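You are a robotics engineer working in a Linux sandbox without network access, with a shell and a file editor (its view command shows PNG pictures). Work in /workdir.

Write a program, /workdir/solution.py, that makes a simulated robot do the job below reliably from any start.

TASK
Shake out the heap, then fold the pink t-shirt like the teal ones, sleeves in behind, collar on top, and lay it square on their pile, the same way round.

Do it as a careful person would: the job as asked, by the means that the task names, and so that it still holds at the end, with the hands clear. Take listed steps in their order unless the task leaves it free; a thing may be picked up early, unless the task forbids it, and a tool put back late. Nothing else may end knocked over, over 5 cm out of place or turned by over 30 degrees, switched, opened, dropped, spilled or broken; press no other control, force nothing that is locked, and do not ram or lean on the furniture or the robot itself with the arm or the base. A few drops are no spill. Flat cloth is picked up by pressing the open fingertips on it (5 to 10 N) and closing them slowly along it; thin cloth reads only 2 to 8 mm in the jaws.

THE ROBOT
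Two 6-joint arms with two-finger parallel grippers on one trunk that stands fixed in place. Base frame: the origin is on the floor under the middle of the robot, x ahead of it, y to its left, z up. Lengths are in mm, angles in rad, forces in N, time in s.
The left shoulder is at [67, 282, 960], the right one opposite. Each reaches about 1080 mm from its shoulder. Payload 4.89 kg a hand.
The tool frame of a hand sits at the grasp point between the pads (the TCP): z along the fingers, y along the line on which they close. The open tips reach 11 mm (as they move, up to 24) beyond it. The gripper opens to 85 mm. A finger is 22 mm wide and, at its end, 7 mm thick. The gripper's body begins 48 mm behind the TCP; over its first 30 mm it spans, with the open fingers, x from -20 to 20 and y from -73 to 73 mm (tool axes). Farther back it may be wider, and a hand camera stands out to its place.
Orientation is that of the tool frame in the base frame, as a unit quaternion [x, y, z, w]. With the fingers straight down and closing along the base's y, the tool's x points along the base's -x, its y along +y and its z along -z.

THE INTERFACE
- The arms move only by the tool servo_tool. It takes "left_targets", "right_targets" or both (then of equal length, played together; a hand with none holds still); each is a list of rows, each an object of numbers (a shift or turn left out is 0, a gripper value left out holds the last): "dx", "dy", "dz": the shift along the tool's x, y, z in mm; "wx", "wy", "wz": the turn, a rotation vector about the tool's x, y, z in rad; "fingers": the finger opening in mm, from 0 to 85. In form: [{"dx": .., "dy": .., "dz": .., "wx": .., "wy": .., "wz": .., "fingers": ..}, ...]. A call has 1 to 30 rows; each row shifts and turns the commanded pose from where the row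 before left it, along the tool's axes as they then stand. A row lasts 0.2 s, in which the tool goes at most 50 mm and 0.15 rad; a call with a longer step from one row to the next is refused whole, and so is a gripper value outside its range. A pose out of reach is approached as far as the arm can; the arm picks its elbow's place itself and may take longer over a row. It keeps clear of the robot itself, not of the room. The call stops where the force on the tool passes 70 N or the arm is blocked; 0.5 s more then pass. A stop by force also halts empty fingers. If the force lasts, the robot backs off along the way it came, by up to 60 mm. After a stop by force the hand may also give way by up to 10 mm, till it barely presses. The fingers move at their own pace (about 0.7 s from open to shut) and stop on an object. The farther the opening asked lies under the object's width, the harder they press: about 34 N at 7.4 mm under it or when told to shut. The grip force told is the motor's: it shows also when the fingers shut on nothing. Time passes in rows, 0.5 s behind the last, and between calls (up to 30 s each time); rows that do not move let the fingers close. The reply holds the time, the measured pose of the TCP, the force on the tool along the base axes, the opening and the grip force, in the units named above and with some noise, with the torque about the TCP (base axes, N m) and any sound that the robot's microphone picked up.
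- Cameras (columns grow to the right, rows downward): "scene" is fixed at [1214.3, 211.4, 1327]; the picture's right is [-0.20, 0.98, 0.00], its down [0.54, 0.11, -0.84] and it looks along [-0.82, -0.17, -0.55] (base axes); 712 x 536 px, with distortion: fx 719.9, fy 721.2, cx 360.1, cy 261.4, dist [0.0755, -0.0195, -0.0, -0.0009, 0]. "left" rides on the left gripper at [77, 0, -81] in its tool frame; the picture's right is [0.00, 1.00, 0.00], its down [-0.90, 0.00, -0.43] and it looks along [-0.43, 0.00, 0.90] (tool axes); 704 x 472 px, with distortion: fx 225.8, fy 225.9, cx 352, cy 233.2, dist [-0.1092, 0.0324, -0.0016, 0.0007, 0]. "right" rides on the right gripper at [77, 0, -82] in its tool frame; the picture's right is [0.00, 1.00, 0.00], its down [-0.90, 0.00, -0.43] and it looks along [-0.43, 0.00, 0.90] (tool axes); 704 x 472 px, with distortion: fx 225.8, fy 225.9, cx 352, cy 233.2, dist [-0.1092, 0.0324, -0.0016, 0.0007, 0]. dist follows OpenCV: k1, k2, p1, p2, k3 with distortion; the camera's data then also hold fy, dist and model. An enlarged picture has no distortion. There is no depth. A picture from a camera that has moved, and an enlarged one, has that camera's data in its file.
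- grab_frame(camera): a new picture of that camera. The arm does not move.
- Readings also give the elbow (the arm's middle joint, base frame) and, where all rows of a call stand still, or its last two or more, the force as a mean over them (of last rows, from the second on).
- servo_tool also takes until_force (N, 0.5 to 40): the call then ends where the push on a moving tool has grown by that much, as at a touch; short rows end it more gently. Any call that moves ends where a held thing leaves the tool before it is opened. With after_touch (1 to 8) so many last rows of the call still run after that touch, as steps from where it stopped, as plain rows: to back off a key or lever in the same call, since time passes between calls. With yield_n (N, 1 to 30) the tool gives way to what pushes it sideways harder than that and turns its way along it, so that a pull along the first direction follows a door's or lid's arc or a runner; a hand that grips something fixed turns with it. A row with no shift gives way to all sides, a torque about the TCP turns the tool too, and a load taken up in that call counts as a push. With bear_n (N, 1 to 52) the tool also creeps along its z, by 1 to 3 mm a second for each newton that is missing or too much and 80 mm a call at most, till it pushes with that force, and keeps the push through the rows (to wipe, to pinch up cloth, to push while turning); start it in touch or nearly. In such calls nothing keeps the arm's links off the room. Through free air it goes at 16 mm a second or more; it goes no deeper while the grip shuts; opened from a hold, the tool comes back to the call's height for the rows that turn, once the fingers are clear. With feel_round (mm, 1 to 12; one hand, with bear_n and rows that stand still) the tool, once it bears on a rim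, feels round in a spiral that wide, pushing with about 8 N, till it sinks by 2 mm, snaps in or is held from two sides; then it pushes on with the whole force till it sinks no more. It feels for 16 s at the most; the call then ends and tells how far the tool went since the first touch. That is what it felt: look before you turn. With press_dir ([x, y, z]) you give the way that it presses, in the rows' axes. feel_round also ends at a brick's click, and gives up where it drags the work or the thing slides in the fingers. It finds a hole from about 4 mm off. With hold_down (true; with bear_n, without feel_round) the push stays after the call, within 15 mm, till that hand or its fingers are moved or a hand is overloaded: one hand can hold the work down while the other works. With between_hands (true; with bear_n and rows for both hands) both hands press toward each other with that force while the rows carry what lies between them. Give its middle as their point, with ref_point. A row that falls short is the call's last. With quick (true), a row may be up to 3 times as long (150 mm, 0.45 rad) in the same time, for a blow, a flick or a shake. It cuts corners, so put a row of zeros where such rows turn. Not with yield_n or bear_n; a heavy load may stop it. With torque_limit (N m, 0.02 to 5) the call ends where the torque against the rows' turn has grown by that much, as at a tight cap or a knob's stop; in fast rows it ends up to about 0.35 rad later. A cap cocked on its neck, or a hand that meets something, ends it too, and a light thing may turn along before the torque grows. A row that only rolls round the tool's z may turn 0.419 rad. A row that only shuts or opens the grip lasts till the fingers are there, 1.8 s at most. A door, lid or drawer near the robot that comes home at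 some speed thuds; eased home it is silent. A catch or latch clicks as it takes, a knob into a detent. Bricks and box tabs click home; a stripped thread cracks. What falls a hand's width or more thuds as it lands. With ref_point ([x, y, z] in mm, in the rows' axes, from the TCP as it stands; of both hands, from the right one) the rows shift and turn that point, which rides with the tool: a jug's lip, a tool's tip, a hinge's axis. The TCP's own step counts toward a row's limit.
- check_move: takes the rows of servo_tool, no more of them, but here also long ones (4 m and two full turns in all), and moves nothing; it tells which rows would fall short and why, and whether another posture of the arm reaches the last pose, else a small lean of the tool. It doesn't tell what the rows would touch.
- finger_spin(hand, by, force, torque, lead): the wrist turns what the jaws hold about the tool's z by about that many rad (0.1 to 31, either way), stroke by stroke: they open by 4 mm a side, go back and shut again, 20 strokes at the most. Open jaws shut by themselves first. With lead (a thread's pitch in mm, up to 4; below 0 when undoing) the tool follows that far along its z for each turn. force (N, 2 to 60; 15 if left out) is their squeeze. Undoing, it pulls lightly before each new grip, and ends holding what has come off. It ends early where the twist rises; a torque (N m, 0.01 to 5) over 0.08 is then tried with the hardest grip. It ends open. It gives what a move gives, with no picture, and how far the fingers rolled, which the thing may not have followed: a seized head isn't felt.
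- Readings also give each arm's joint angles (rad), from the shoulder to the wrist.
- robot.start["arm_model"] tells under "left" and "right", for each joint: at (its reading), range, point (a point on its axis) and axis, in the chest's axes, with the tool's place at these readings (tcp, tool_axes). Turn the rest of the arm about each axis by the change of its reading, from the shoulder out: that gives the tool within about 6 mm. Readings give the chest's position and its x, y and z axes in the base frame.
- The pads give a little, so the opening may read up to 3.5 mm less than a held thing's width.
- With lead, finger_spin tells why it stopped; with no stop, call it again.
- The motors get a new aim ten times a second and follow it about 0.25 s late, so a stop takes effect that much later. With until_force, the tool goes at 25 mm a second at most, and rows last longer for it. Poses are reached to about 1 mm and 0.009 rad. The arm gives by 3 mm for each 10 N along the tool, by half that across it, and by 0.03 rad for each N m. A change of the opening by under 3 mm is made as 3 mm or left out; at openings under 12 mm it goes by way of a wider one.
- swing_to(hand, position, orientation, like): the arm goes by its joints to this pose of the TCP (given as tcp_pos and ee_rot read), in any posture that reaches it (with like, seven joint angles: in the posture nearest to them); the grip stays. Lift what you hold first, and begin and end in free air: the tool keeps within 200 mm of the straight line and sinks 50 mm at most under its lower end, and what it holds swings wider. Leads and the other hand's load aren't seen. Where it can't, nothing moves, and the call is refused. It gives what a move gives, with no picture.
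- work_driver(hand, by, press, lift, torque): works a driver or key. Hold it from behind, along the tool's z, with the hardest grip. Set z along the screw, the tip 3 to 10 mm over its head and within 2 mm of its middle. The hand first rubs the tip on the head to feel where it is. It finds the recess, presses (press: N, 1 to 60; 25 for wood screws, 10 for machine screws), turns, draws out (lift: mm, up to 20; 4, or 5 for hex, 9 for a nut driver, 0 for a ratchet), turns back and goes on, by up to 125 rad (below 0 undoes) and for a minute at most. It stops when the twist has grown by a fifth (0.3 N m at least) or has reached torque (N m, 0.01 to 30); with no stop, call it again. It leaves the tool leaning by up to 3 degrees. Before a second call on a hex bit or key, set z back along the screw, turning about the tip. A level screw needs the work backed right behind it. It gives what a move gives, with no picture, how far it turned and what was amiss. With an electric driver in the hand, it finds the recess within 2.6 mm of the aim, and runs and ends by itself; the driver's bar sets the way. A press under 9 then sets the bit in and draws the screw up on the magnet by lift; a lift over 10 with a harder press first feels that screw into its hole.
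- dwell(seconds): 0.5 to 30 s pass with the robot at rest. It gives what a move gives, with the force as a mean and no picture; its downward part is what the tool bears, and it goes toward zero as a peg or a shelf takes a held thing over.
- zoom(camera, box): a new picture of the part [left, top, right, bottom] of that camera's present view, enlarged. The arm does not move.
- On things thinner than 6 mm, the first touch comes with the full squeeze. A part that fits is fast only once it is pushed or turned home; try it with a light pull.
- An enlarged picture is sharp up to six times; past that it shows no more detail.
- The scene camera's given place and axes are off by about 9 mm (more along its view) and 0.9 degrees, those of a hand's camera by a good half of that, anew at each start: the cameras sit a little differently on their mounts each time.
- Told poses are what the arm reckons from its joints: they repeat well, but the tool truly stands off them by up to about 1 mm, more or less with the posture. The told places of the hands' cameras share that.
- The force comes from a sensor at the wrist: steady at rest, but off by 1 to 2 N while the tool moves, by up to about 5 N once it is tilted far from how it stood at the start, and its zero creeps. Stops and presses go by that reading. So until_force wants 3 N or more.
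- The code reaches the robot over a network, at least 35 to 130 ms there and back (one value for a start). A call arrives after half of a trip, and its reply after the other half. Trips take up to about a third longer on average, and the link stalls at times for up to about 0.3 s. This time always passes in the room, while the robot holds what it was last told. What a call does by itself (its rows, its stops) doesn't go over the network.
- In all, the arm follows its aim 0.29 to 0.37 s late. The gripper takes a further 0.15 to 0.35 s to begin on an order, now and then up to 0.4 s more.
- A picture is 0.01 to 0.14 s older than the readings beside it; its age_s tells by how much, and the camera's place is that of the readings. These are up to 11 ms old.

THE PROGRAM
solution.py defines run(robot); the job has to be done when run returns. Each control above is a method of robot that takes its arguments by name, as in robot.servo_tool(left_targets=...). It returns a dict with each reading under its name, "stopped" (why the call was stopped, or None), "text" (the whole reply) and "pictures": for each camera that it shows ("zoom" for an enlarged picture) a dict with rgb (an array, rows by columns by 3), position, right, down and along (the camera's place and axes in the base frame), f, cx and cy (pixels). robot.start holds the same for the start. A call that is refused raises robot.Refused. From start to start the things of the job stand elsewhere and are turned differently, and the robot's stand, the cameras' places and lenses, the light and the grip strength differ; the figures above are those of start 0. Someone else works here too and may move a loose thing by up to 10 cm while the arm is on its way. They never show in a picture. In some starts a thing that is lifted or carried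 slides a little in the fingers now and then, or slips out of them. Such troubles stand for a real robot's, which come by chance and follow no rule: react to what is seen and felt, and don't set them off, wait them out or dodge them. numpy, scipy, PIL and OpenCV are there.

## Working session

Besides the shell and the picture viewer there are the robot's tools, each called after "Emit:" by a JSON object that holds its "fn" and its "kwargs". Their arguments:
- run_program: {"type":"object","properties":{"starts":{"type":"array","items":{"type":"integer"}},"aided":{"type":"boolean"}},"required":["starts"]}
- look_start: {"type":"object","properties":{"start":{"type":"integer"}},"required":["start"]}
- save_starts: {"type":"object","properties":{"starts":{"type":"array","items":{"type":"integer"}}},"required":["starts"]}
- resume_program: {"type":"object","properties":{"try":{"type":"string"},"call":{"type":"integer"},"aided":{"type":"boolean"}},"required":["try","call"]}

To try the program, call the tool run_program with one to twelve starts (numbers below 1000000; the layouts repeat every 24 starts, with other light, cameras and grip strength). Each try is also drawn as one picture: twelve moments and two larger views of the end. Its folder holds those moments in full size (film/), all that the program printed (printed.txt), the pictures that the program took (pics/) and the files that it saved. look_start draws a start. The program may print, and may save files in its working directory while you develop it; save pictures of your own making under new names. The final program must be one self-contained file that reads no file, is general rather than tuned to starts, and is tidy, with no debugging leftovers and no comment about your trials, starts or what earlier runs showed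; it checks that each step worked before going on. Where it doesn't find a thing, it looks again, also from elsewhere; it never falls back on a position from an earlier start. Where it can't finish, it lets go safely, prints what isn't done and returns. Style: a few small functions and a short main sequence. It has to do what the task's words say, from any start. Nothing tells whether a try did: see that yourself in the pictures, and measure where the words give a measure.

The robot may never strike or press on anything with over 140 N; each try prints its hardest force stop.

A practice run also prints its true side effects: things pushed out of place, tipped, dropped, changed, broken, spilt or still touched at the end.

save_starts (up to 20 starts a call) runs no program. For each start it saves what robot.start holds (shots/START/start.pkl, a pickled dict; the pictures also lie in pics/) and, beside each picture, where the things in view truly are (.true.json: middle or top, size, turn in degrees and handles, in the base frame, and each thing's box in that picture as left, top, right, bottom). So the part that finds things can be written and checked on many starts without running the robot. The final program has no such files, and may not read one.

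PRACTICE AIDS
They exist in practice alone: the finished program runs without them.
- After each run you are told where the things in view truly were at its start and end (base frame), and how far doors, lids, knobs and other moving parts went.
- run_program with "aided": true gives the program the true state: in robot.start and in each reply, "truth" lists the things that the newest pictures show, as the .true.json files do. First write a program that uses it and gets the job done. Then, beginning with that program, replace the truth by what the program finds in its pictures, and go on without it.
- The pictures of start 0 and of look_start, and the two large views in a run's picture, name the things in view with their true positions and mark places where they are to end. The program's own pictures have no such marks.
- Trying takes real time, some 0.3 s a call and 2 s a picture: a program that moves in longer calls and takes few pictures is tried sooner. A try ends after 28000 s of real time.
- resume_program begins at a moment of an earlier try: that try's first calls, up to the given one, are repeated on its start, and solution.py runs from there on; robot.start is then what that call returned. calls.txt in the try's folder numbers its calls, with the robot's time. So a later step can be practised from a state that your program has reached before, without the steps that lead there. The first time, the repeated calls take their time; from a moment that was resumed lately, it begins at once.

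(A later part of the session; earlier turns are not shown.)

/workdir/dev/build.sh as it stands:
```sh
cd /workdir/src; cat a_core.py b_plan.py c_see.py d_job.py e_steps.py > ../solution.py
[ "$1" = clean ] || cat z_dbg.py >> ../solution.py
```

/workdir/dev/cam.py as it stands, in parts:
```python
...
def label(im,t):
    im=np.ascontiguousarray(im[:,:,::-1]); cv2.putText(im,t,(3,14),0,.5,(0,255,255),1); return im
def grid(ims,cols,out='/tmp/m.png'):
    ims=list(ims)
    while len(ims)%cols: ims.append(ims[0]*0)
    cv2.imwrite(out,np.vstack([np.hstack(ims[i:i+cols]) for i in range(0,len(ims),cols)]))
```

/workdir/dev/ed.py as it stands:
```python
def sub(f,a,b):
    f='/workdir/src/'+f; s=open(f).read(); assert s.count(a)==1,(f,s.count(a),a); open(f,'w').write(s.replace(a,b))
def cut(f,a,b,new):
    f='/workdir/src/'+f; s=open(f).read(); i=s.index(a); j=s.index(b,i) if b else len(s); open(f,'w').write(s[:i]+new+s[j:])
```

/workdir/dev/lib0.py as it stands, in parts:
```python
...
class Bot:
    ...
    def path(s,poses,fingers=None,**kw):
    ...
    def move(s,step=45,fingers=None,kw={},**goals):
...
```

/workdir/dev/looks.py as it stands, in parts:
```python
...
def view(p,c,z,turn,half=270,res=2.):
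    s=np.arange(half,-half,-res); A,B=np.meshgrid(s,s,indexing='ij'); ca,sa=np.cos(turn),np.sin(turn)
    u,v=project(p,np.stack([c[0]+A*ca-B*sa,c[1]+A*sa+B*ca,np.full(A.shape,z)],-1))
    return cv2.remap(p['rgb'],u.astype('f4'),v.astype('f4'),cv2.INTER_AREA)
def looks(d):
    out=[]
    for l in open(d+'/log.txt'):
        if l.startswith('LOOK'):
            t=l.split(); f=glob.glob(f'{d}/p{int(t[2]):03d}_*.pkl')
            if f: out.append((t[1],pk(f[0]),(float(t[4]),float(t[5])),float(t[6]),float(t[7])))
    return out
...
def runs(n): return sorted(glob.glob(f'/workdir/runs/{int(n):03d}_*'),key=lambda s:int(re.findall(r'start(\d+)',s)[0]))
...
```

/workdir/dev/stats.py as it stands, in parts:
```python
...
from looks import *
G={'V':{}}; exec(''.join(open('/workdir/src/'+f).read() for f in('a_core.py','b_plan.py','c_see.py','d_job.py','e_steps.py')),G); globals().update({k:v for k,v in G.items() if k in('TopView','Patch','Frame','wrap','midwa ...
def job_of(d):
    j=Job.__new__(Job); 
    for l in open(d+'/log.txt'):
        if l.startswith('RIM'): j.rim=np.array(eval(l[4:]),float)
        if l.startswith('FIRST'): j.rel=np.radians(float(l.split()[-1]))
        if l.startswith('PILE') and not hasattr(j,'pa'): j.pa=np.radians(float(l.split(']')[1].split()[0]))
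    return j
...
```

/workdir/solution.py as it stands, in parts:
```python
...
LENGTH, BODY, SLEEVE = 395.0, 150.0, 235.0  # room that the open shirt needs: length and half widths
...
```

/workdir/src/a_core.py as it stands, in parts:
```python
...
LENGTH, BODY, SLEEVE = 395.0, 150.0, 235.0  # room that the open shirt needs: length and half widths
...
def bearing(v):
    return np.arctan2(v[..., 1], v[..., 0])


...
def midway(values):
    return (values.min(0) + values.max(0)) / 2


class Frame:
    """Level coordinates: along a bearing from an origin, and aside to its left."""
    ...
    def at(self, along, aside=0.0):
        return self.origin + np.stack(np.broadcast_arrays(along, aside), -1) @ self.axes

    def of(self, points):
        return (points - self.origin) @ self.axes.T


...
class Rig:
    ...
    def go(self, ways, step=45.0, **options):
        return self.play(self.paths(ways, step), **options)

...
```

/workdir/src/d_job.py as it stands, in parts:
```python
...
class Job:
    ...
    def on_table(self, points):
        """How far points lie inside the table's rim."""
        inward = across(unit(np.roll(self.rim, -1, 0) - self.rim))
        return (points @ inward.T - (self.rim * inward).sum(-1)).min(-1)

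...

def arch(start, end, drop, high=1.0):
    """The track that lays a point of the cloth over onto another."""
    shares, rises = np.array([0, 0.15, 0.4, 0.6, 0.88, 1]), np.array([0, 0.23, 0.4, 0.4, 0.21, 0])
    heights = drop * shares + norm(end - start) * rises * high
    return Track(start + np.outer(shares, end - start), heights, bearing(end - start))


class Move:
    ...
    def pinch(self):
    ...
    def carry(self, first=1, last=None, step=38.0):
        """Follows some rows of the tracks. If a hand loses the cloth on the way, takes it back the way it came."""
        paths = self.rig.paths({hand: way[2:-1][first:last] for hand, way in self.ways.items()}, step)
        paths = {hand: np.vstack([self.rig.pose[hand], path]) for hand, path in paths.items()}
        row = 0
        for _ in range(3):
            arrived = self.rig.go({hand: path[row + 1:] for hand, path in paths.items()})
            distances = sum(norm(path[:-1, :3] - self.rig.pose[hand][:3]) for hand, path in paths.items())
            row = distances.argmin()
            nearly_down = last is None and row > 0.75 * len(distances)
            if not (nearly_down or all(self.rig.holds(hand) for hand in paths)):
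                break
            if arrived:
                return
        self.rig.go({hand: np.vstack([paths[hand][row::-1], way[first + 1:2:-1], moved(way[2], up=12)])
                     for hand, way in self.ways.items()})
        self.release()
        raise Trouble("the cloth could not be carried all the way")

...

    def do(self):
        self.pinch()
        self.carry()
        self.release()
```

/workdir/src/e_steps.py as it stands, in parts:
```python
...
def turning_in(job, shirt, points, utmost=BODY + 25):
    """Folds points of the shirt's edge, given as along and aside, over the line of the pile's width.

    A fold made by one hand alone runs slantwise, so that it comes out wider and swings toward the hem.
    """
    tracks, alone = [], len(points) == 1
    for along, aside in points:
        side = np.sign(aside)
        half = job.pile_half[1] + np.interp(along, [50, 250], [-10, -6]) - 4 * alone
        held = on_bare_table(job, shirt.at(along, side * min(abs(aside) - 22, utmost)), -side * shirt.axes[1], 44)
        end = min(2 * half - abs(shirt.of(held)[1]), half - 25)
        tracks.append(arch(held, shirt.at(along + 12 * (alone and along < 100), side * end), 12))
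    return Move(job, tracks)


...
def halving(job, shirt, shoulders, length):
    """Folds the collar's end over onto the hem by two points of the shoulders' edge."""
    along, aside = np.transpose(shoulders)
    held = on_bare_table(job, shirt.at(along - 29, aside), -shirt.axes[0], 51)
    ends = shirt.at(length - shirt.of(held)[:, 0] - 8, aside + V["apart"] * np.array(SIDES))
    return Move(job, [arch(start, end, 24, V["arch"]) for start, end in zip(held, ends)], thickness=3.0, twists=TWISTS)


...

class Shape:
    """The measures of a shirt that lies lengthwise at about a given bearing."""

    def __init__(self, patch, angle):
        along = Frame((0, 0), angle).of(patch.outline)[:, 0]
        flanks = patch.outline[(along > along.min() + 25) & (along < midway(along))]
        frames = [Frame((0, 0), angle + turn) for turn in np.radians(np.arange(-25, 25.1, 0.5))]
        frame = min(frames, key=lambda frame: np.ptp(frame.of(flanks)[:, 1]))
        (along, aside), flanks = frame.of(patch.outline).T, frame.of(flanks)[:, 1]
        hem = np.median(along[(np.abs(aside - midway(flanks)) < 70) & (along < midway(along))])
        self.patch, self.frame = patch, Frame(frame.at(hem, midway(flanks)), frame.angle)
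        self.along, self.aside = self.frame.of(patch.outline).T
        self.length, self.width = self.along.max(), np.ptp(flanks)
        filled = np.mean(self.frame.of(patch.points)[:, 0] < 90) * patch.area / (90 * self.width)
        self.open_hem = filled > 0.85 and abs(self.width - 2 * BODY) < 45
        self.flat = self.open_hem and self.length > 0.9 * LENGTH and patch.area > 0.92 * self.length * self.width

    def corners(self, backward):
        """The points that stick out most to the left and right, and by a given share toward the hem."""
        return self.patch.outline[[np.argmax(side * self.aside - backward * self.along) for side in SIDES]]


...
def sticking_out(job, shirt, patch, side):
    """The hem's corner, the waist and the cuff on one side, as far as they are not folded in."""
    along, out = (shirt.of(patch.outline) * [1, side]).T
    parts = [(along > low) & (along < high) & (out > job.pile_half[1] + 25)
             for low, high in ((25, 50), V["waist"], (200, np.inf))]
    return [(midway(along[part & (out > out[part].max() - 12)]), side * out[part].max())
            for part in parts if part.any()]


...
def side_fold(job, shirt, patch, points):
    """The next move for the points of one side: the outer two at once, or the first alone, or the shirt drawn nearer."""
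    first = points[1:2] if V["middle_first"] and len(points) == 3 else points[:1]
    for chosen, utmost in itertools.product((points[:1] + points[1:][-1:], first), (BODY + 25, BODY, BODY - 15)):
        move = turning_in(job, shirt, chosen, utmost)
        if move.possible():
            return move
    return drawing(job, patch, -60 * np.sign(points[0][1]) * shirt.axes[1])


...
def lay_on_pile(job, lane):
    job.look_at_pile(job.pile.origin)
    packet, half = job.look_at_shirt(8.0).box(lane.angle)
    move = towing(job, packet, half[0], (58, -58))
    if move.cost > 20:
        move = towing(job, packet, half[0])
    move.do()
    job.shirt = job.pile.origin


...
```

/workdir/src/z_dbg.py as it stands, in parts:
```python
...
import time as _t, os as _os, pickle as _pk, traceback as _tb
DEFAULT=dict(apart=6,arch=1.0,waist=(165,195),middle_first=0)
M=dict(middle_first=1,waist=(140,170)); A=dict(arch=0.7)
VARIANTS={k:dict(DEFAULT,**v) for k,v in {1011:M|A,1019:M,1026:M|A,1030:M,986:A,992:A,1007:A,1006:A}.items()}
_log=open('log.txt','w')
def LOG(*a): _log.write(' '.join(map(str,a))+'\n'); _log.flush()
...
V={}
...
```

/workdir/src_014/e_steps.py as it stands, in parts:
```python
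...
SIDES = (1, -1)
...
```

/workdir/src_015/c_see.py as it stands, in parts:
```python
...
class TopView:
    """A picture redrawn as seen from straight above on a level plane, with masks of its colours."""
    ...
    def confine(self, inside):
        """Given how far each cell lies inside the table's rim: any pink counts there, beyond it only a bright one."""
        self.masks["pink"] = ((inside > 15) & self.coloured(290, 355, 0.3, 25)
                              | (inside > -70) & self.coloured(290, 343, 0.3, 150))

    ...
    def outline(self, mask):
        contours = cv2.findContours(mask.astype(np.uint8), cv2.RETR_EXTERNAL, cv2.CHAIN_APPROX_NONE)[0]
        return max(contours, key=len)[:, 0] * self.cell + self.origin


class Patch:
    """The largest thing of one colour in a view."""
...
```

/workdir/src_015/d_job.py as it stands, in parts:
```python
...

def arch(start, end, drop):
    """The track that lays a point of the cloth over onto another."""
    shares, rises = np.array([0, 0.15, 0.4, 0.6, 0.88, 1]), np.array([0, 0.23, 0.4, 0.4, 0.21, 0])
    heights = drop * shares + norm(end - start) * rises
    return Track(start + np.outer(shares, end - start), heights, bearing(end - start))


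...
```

View /tmp/m.png

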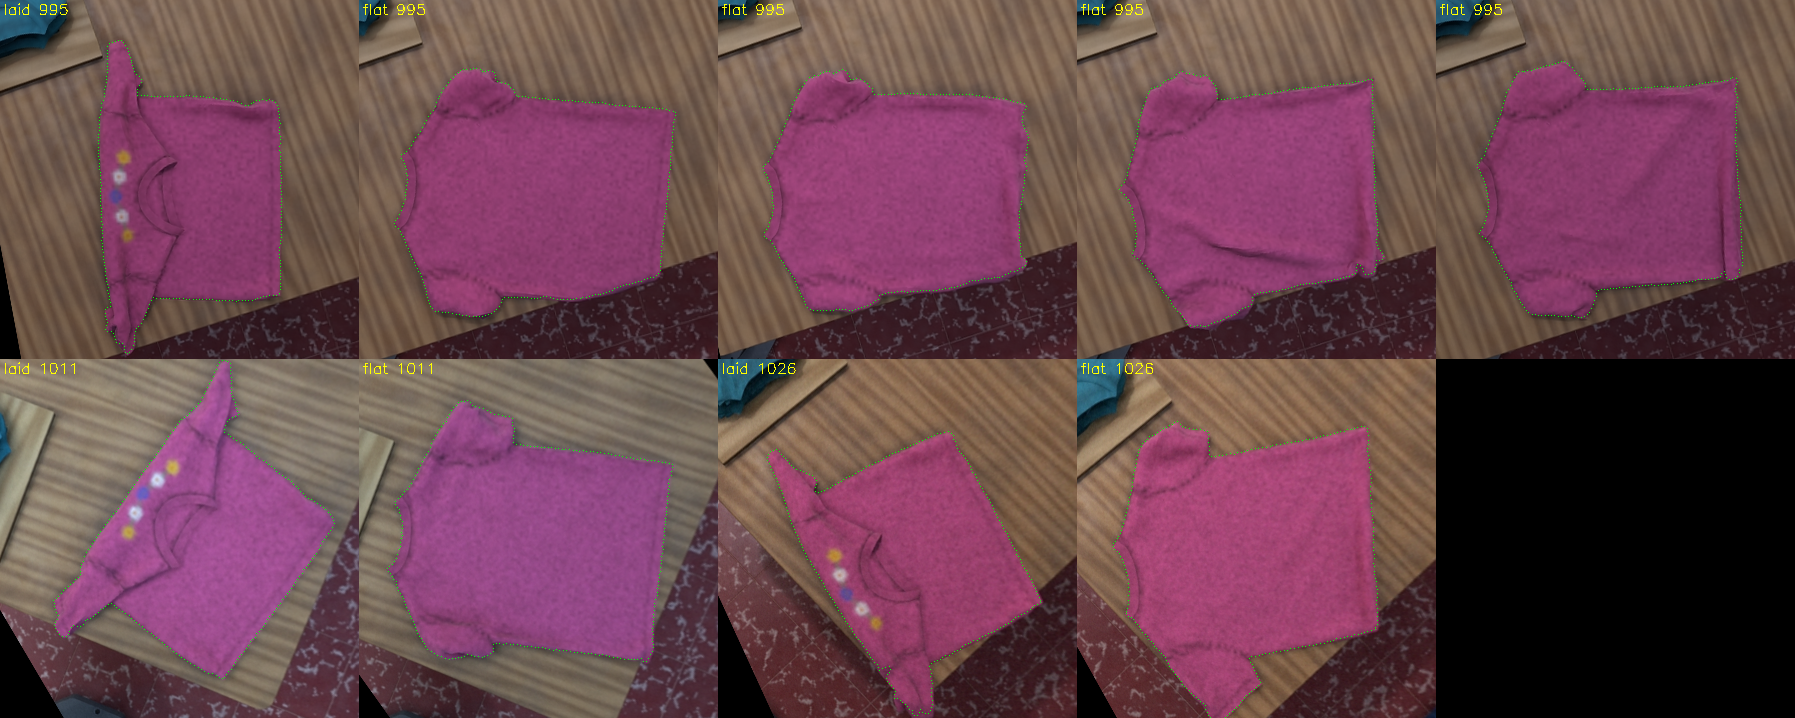

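```bash
cd /workdir; cp -r src src_016; python3 dev/stats.py 015 016 > /tmp/old.txt; cat > /tmp/e5.py <<'EOF'
exec(open('dev/ed.py').read())
cut('e_steps.py','class Shape:','        filled = ','''def alignment(values):
    """How closely values cluster."""
    return np.exp(-np.square((values[:, None] - values) / 6)).sum()


class Shape:
    """The measures of a shirt that lies lengthwise at about a given bearing."""

    def __init__(self, patch, angle):
        along = Frame((0, 0), angle).of(patch.outline)[:, 0]
        lower = patch.outline[along < midway(along)][::2]
        frames = [Frame((0, 0), angle + turn) for turn in np.radians(np.arange(-30, 30.1, 0.5))]
        frame = max(frames, key=lambda frame: alignment(frame.of(lower)[:, 1]))
        along, aside = frame.of(patch.outline).T
        flanks = np.percentile(aside[np.abs(along - along.min() - 85) < 60], [25, 75])
        hem = np.median(along[(np.abs(aside - flanks.mean()) < 70) & (along < midway(along))])
        self.patch, self.frame = patch, Frame(frame.at(hem, flanks.mean()), frame.angle)
        self.along, self.aside = self.frame.of(patch.outline).T
        self.length, self.width = self.along.max(), np.ptp(flanks)
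''')
EOF
python3 /tmp/e5.py; sed -n 20,30p dev/stats.py; cat > dev/frames.py <<'EOF'
"""Shape frames drawn on looks"""
import sys; sys.path.insert(0,'/workdir/dev')
from stats import *
import argparse; A=argparse.ArgumentParser(); A.add_argument('n',nargs='*'); A.add_argument('-t',default='flat'); A.add_argument('-r',type=float,default=2.2); A.add_argument('-c',type=int,default=8); A.add_argument('-H',type=int,default=240); A=A.parse_args(); ims=[]
for n in A.n:
  for d in runs(n):
    j=job_of(d); LK=[x for x in looks(d) if x[0] in A.t.split(',')]
    if A.t=='strip': LK=LK[-1:]
    for tag,p,c,z,turn in LK[:2]:
        im=view(p,c,z+2,turn,A.H,A.r); v=TopView(p,c,z+2); v.confine(j.on_table(v.places)); P=Patch(v,'pink'); S=Shape(P,j.pa+j.rel if tag=='laid' else turn+np.pi/2)
        px=lambda w:np.int32((A.H-Frame(c,turn).of(w)[:,::-1])/A.r); w=S.width/2
        cv2.polylines(im,[px(S.frame.at(np.array([S.length,0,0,S.length,S.length,0]),np.array([w,w,-w,-w,0,0])))],0,(0,255,0) if S.flat else (0,255,255) if S.open_hem else (255,255,255))
        ims.append(label(im,f"{d.split('start')[1]} {S.length:.0f}x{S.width:.0f}"))
grid(ims,A.c)
EOF
python3 dev/frames.py 014 015 016 -t flat; cp /tmp/m.png /tmp/m1.png; python3 dev/frames.py 014 015 016 -t strip;  cp /tmp/m.png /tmp/m2.png; python3 dev/frames.py 014 015 016 -t laid
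```

```text
                b,h=P.box(a); out+=f' |half {2*h[0]:.0f}x{2*h[1]:.0f} f{P.area/4/h.prod():.2f} p{len(P.print)}'; continue
            S=Shape(P,a); f,L,h=S.frame,S.length,S.width/2; q=f.of(P.points); fill=((q[:,0]>0)&(q[:,0]<90)).sum()*2.25/(180*h)
            out+=f' |{tag} L{L:.0f} W{2*h:.0f} all{np.ptp(q[:,1]):.0f} f{fill:.2f} A{P.area/1000:.0f}'+(f' p{len(P.print)}' if len(P.print) else '')
        print(out)
```

View /tmp/m1.png

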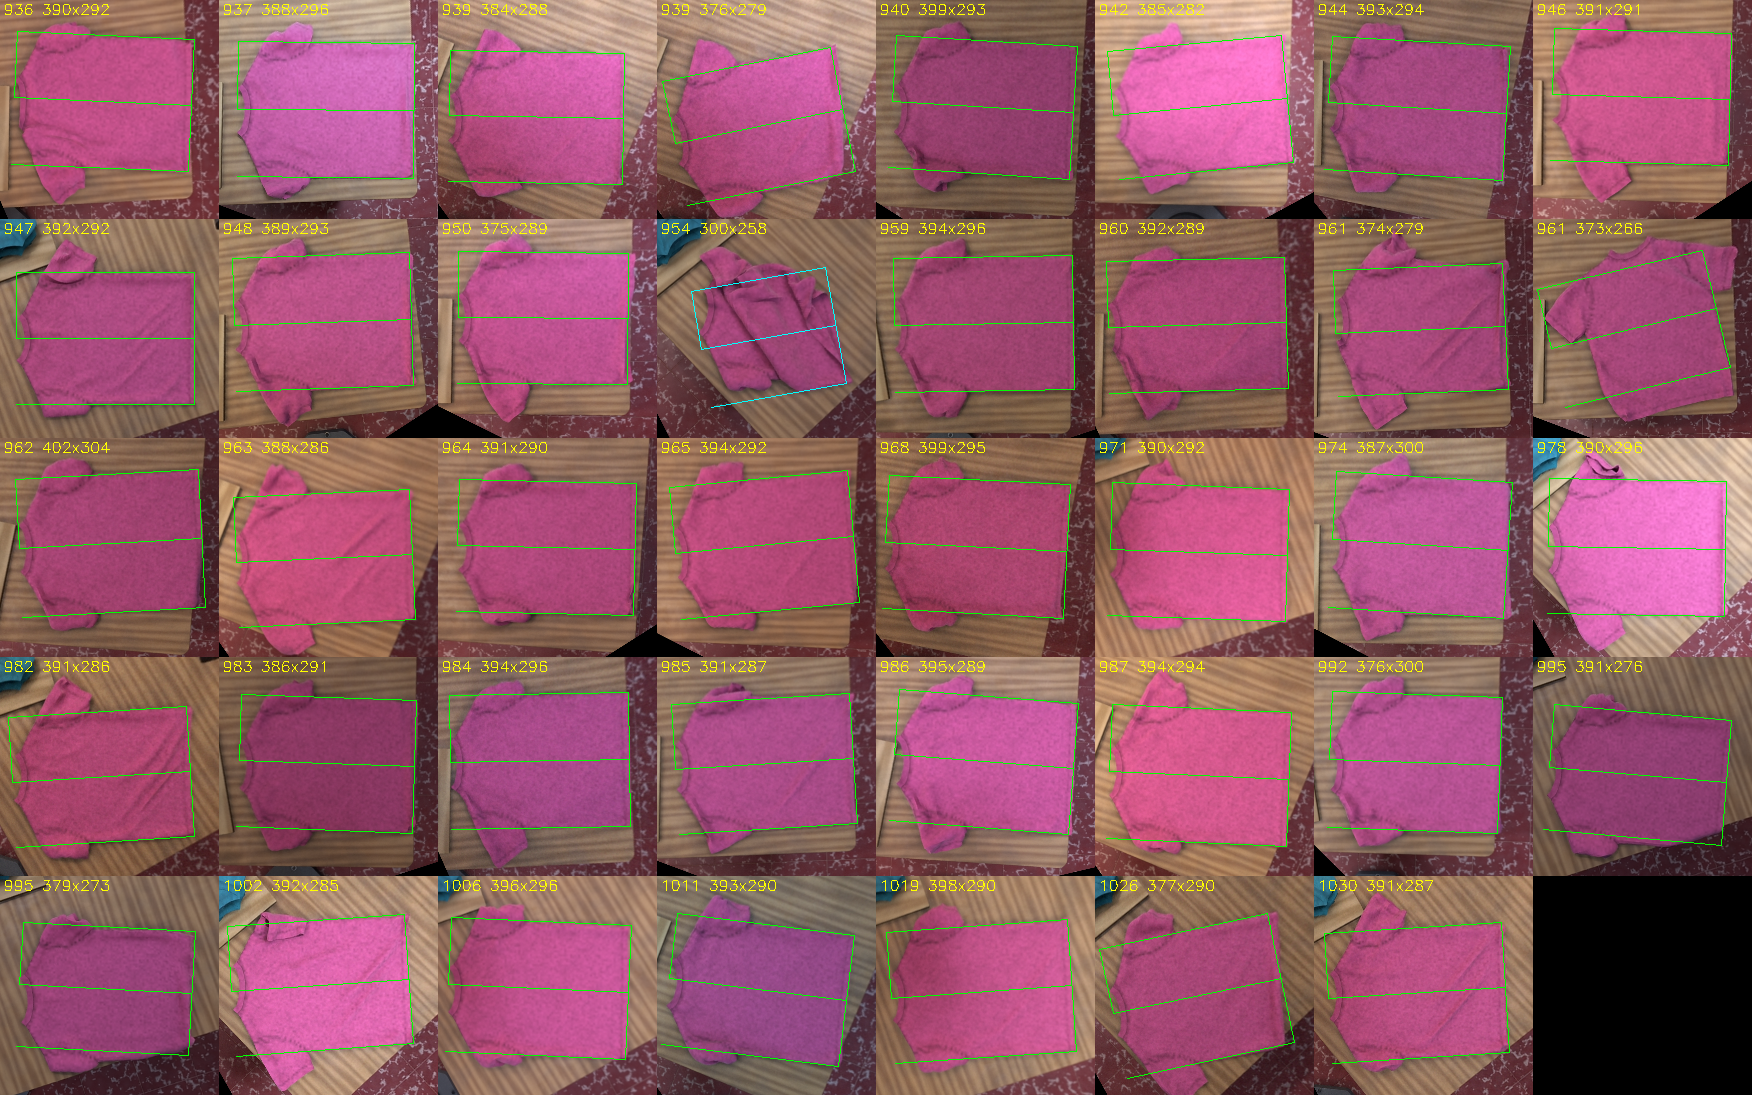

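View /tmp/m2.png

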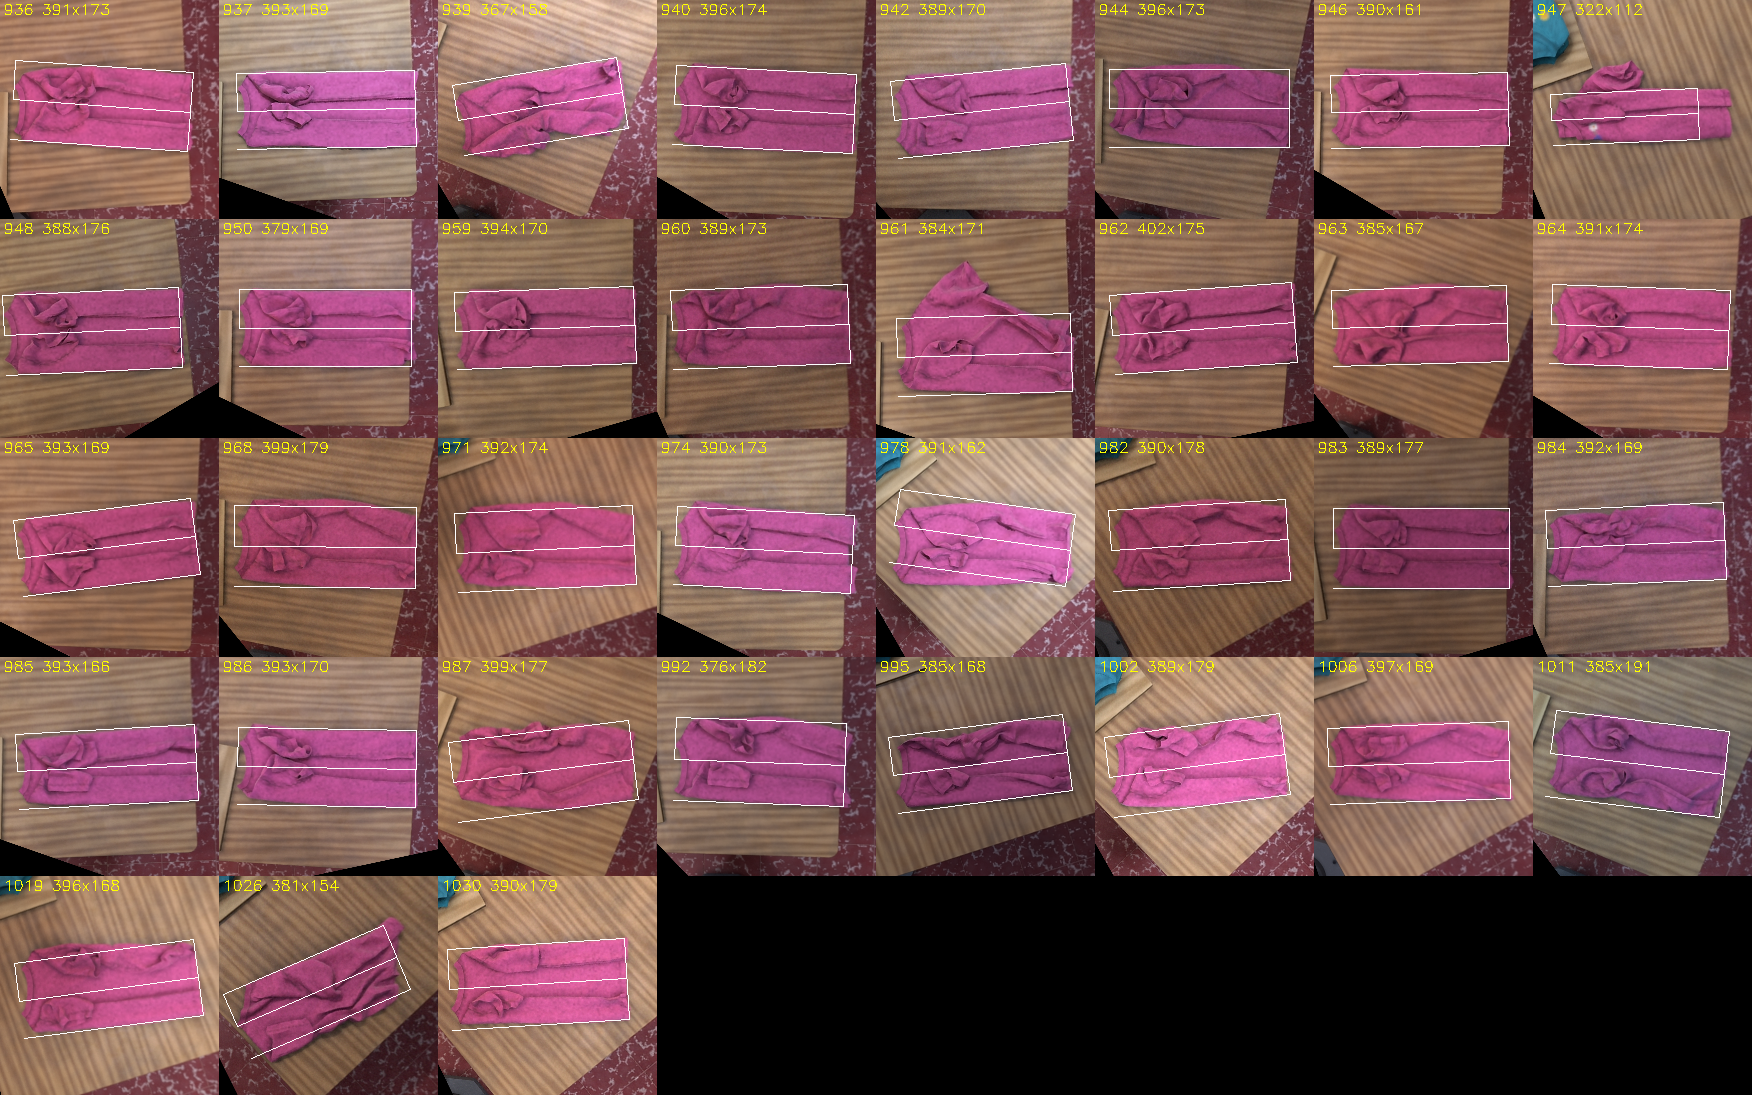

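View /tmp/m.png

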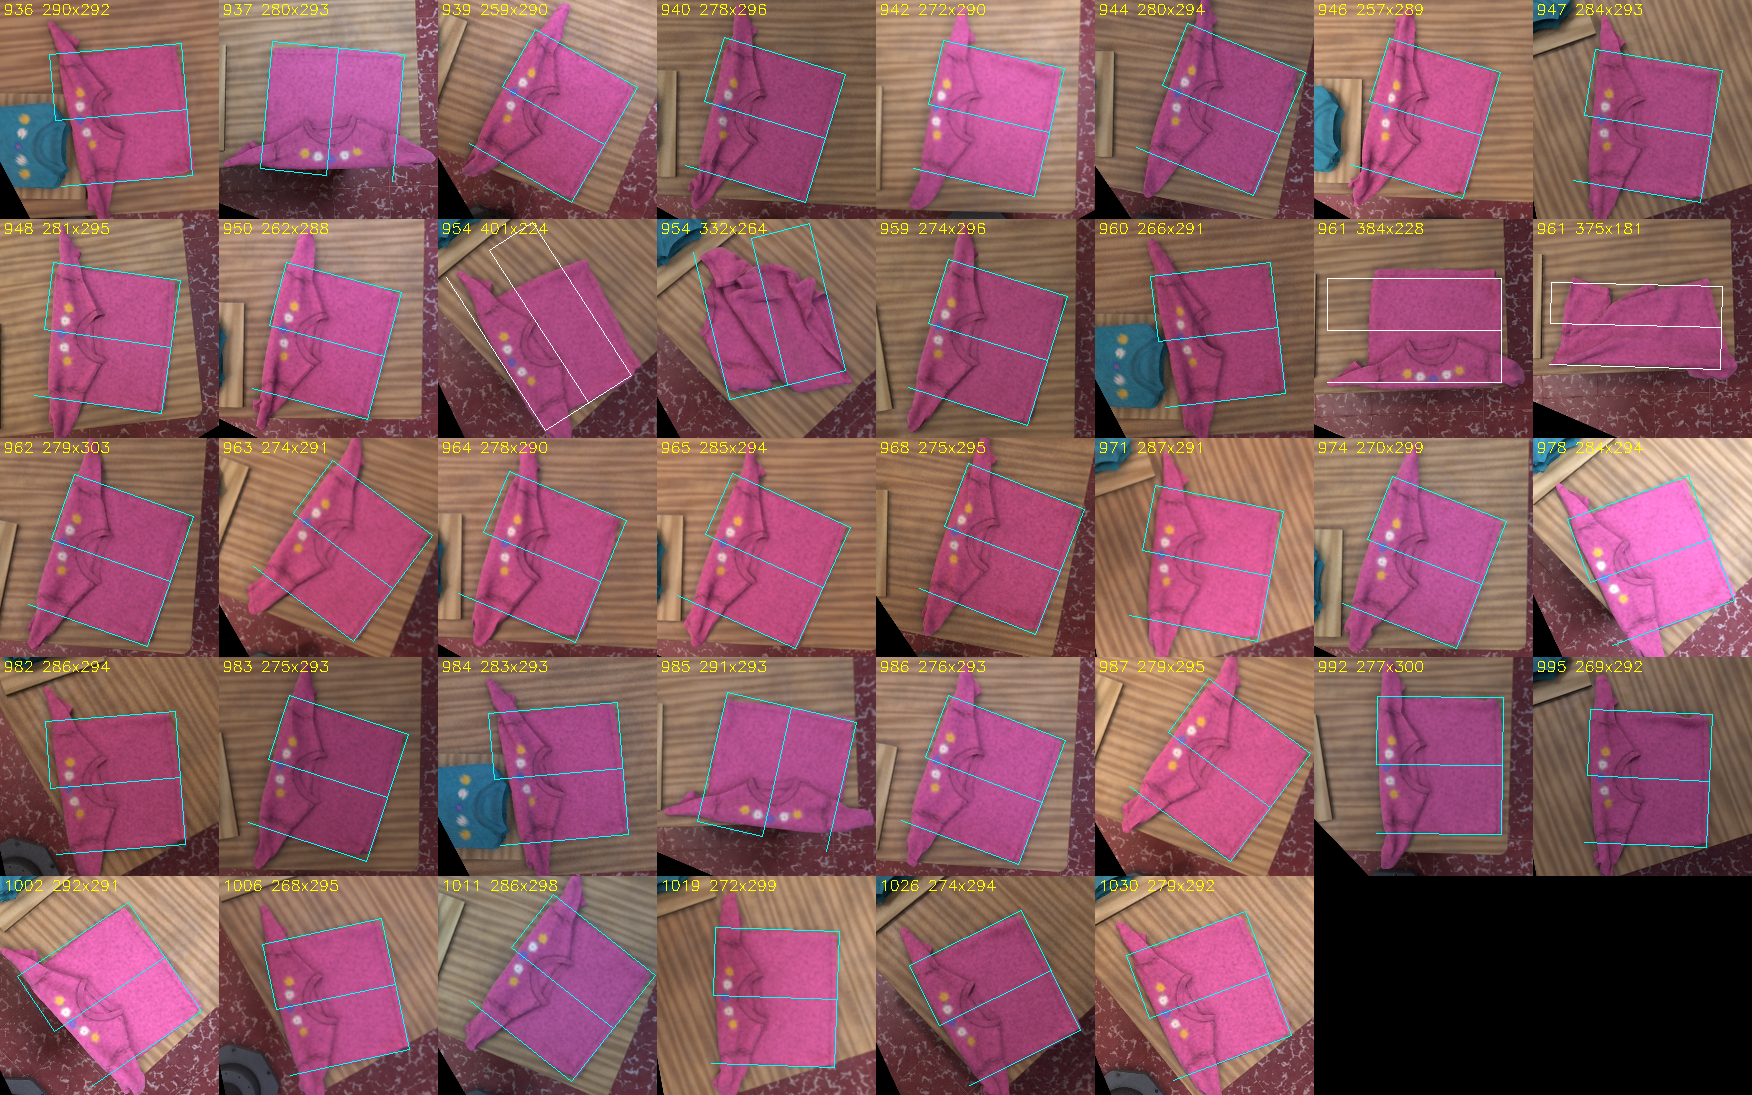

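```bash
cd /workdir; cat > /tmp/e6.py <<'EOF'
exec(open('dev/ed.py').read())
sub('e_steps.py','''        along = Frame((0, 0), angle).of(patch.outline)[:, 0]
        lower = patch.outline[along < midway(along)][::2]
''','')
sub('e_steps.py','alignment(frame.of(lower)[:, 1])','alignment(frame.of(patch.outline[::3])[:, 1])')
sub('e_steps.py','abs(self.width - 2 * BODY) < 45','0.9 < self.width / (2 * BODY) < 1.1')
sub('e_steps.py','aside + V["apart"] * np.array(SIDES))','aside - aside.mean() + 4 * np.array(SIDES))')
sub('e_steps.py',', 24, V["arch"])',', 24)')
sub('d_job.py','def arch(start, end, drop, high=1.0):','def arch(start, end, drop):')
sub('d_job.py',' * rises * high',' * rises')
sub('e_steps.py','((25, 50), V["waist"], (200, np.inf))','(V["waist"], (25, 50), (200, np.inf))')
sub('e_steps.py','''    first = points[1:2] if V["middle_first"] and len(points) == 3 else points[:1]
''','')
sub('e_steps.py','(points[:1] + points[1:][-1:], first)','(points[-2:], points[:1])')
sub('e_steps.py','''        side = np.sign(aside)
        half =''','''        side, along = np.sign(aside), min(along, V["cuff"]) if alone else along
        half =''')
sub('e_steps.py','12 * (alone and along < 100)','12 * (alone and along < 60)')
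sub('d_job.py','''            arrived = self.rig.go({hand: path[row + 1:] for hand, path in paths.items()})
''','''            arrived = (self.rig.dash if step > 50 else self.rig.go)({hand: path[row + 1:] for hand, path in paths.items()})
''')
sub('d_job.py','''for hand, way in self.ways.items()}, step)
        paths =''','''for hand, way in self.ways.items()}, step, 0.14 if step < 50 else 0.3)
        paths =''')
sub('d_job.py','''    def do(self):
        self.pinch()
        self.carry()''','''    def do(self, step=38.0):
        self.pinch()
        self.carry(step=step)''')
sub('e_steps.py','''    move.do()
    job.shirt = job.pile.origin''','''    move.do(V["tow"] if len(move.ways) == 1 else 38)
    job.shirt = job.pile.origin''')
cut('z_dbg.py','DEFAULT=dict','_log=open','''DEFAULT=dict(waist=(90,120),cuff=275,tow=85)
M=dict(waist=(125,155)); H=dict(waist=(0,0)); C=dict(cuff=400)
VARIANTS={k:dict(DEFAULT,**v) for k,v in {1040:C,1043:C,1054:C,1059:M,1067:M,1074:M|C,1064:H,1078:H,1083:H}.items()}
''')
EOF
python3 /tmp/e6.py; sh dev/build.sh; python3 dev/frames.py 015 016 -t strip -r 2.6 -c 8;  cp /tmp/m.png /tmp/m2.png; python3 dev/stats.py 015 016 | cut -c1-150; export OMP_NUM_THREADS=1; python3 dev/mock.py 1 18
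```

```text
960 |laid L264 W291 all458 f0.98 A80 p442 |flat L392 W289 all383 f1.00 A114 |strip L393 W231 all263 f1.00 A88 |strip L389 W173 all251 f0.96 A76 |strip
961 |laid L384 W228 all266 f1.10 A81 p542 |flat L374 W279 all435 f0.99 A112 |strip L377 W218 all291 f0.98 A84 |strip L382 W170 all288 f0.93 A77 p6 |st
962 |laid L279 W303 all485 f0.98 A91 p587 |flat L402 W304 all380 f0.94 A121 |strip L401 W236 all281 f0.98 A95 |strip L401 W175 all179 f0.98 A69 p1 |ha
963 |laid L274 W291 all461 f0.98 A85 p522 |flat L388 W286 all420 f0.99 A118 |strip L386 W225 all290 f1.00 A88 |strip L384 W166 all285 f0.97 A76 |strip
964 |laid L276 W290 all460 f0.96 A83 p502 |flat L391 W290 all358 f0.99 A113 |strip L391 W232 all269 f0.99 A89 |strip L391 W174 all178 f0.98 A66 |half 
965 |laid L281 W294 all462 f0.98 A85 p544 |flat L394 W292 all376 f0.99 A116 |strip L394 W224 all276 f1.00 A90 |strip L393 W169 all173 f0.99 A65 p4 |ha
968 |laid L273 W295 all470 f0.98 A86 p499 |flat L399 W295 all387 f0.98 A118 |strip L399 W231 all283 f0.99 A92 |strip L398 W178 all275 f0.95 A80 |strip
971 |laid L281 W291 all456 f0.98 A84 p517 |flat L389 W292 all377 f1.00 A115 |strip L389 W230 all297 f0.99 A90 |strip L390 W173 all285 f0.95 A78 |strip
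974 |laid L268 W299 all480 f0.98 A87 p550 |flat L387 W300 all412 f0.99 A118 |strip L384 W231 all285 f0.99 A89 |strip L390 W173 all189 f0.97 A69 |half 
978 |laid L278 W294 all465 f0.97 A86 p549 |flat L390 W296 all442 f1.00 A121 |strip L393 W224 all298 f0.99 A90 |strip L392 W164 all297 f0.96 A78 |strip
982 |laid L280 W294 all444 f0.97 A84 p544 |flat L391 W286 all404 f0.99 A116 |strip L390 W233 all314 f1.01 A92 |strip L388 W177 all304 f0.97 A81 |strip
983 |laid L272 W293 all467 f0.97 A85 p524 |flat L386 W291 all379 f0.99 A114 |strip L390 W224 all269 f0.99 A88 p3 |strip L389 W177 all187 f0.97 A68 |ha
984 |laid L279 W293 all455 f0.98 A81 p468 |flat L394 W296 all412 f1.00 A119 |strip L395 W224 all258 f1.00 A87 |strip L391 W167 all245 f0.96 A74 |strip
985 |laid L281 W293 all457 f0.97 A85 p570 |flat L391 W286 all370 f0.99 A113 |strip L390 W231 all265 f0.99 A89 |strip L393 W166 all170 f0.99 A62 |half 
986 |laid L276 W293 all463 f0.98 A86 p536 |flat L395 W288 all396 f0.99 A115 |strip L394 W225 all273 f0.98 A88 |strip L392 W171 all175 f1.00 A64 |half 
987 |laid L279 W295 all466 f0.98 A87 p548 |flat L394 W294 all405 f1.00 A119 |strip L406 W230 all391 f0.94 A106 |strip L395 W233 all325 f0.96 A96 |stri
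992 |laid L278 W300 all456 f0.97 A88 p576 |flat L376 W300 all377 f1.00 A112 |strip L376 W239 all276 f0.99 A88 |strip L378 W180 all250 f0.97 A75 |strip
995 |laid L269 W292 all454 f0.96 A83 p503 |flat L390 W276 all360 f0.94 A110 |flat L386 W258 all347 f0.92 A105 |flat L369 W280 all372 f0.96 A106 |flat 
1002 |laid L283 W291 all440 f0.97 A84 p538 |flat L392 W285 all396 f0.99 A114 |strip L391 W218 all253 f0.99 A84 |strip L390 W170 all254 f0.93 A74 |stri
1006 |laid L267 W295 all462 f0.98 A84 p527 |flat L395 W296 all362 f0.99 A116 |strip L395 W223 all268 f0.98 A89 |strip L394 W168 all260 f0.96 A76 |stri
1011 |laid L284 W297 all463 f0.97 A88 p548 |flat L393 W290 all375 f1.00 A115 |strip L391 W244 all356 f1.01 A100 |strip L391 W239 all355 f0.97 A99 |str
1019 |laid L272 W299 all462 f0.98 A87 p503 |flat L398 W290 all369 f1.00 A117 |strip L399 W231 all295 f1.00 A94 |strip L394 W201 all257 f1.01 A80 |stri
1026 |laid L273 W295 all444 f0.98 A84 p536 |flat L377 W290 all438 f0.95 A116 |strip L394 W215 all342 f0.96 A101 |strip L390 W159 all201 f1.04 A68 |str
1030 |laid L275 W293 all458 f0.97 A83 p504 |flat L390 W287 all394 f0.98 A113 |strip L389 W230 all310 f1.00 A91 |strip L388 W178 all235 f1.01 A72 |stri
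1 1 sim 121 cpu 22 gap 35 room 0 lane vu[193  14] -2 first [300 210] 88 1.8rl 6.4rl 0.0rl 6.4rl 3.2rl 0.0l 
18 18 sim 122 cpu 21 gap 24 room 15 lane vu[359  90] 47 first [322 142] 77 2.8rl 2.6rl 2.4rl 0.8l 1.8rl 0.0l 
```

View /tmp/m2.png

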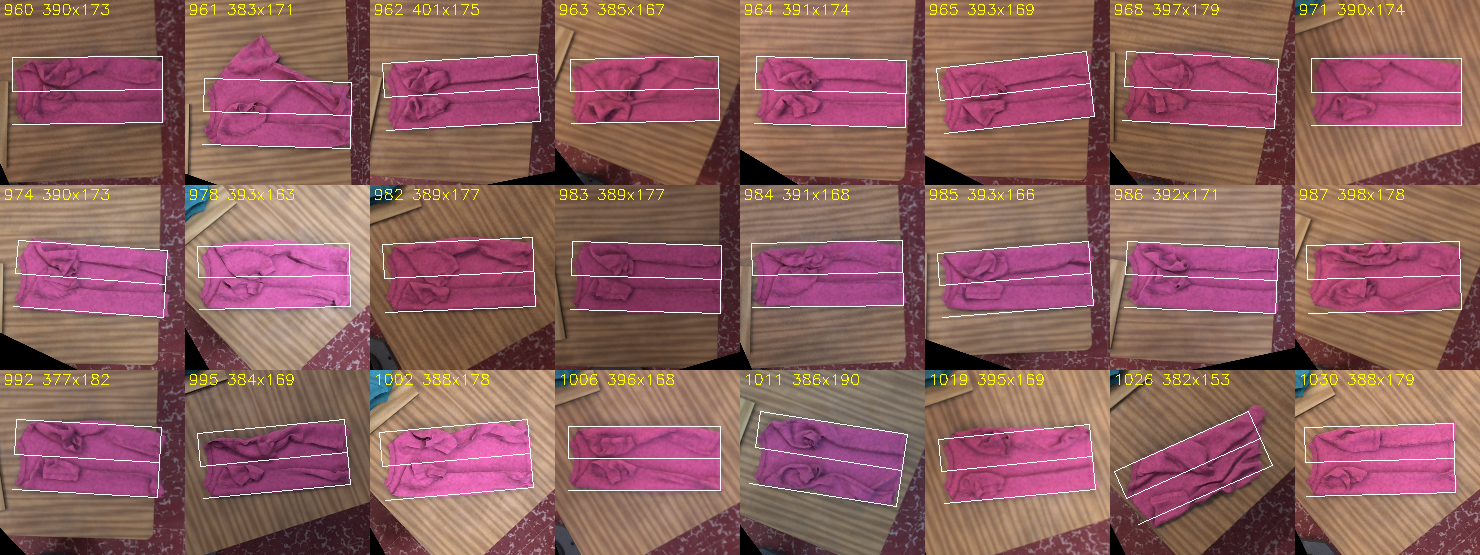

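```bash
cd /workdir; cat > /tmp/e7.py <<'EOF'
exec(open('dev/ed.py').read())
sub('e_steps.py','0.9 < self.width / (2 * BODY) < 1.1','abs(self.width - 2 * BODY) < 45')
sub('e_steps.py','''        self.flat = self.open_hem and self.length > 0.9 * LENGTH and patch.area > 0.92 * self.length * self.width
''','''        shares = self.length / LENGTH, self.width / (2 * BODY), patch.area / (self.length * self.width)
        self.flat = self.open_hem and min(shares) > 0.9
''')
sub('e_steps.py','- 4 * alone','- (11 if 60 < along < 200 else 4) * alone')
EOF
python3 /tmp/e7.py; sh dev/build.sh; python3 -m py_compile solution.py
```

```text
(no output)
```

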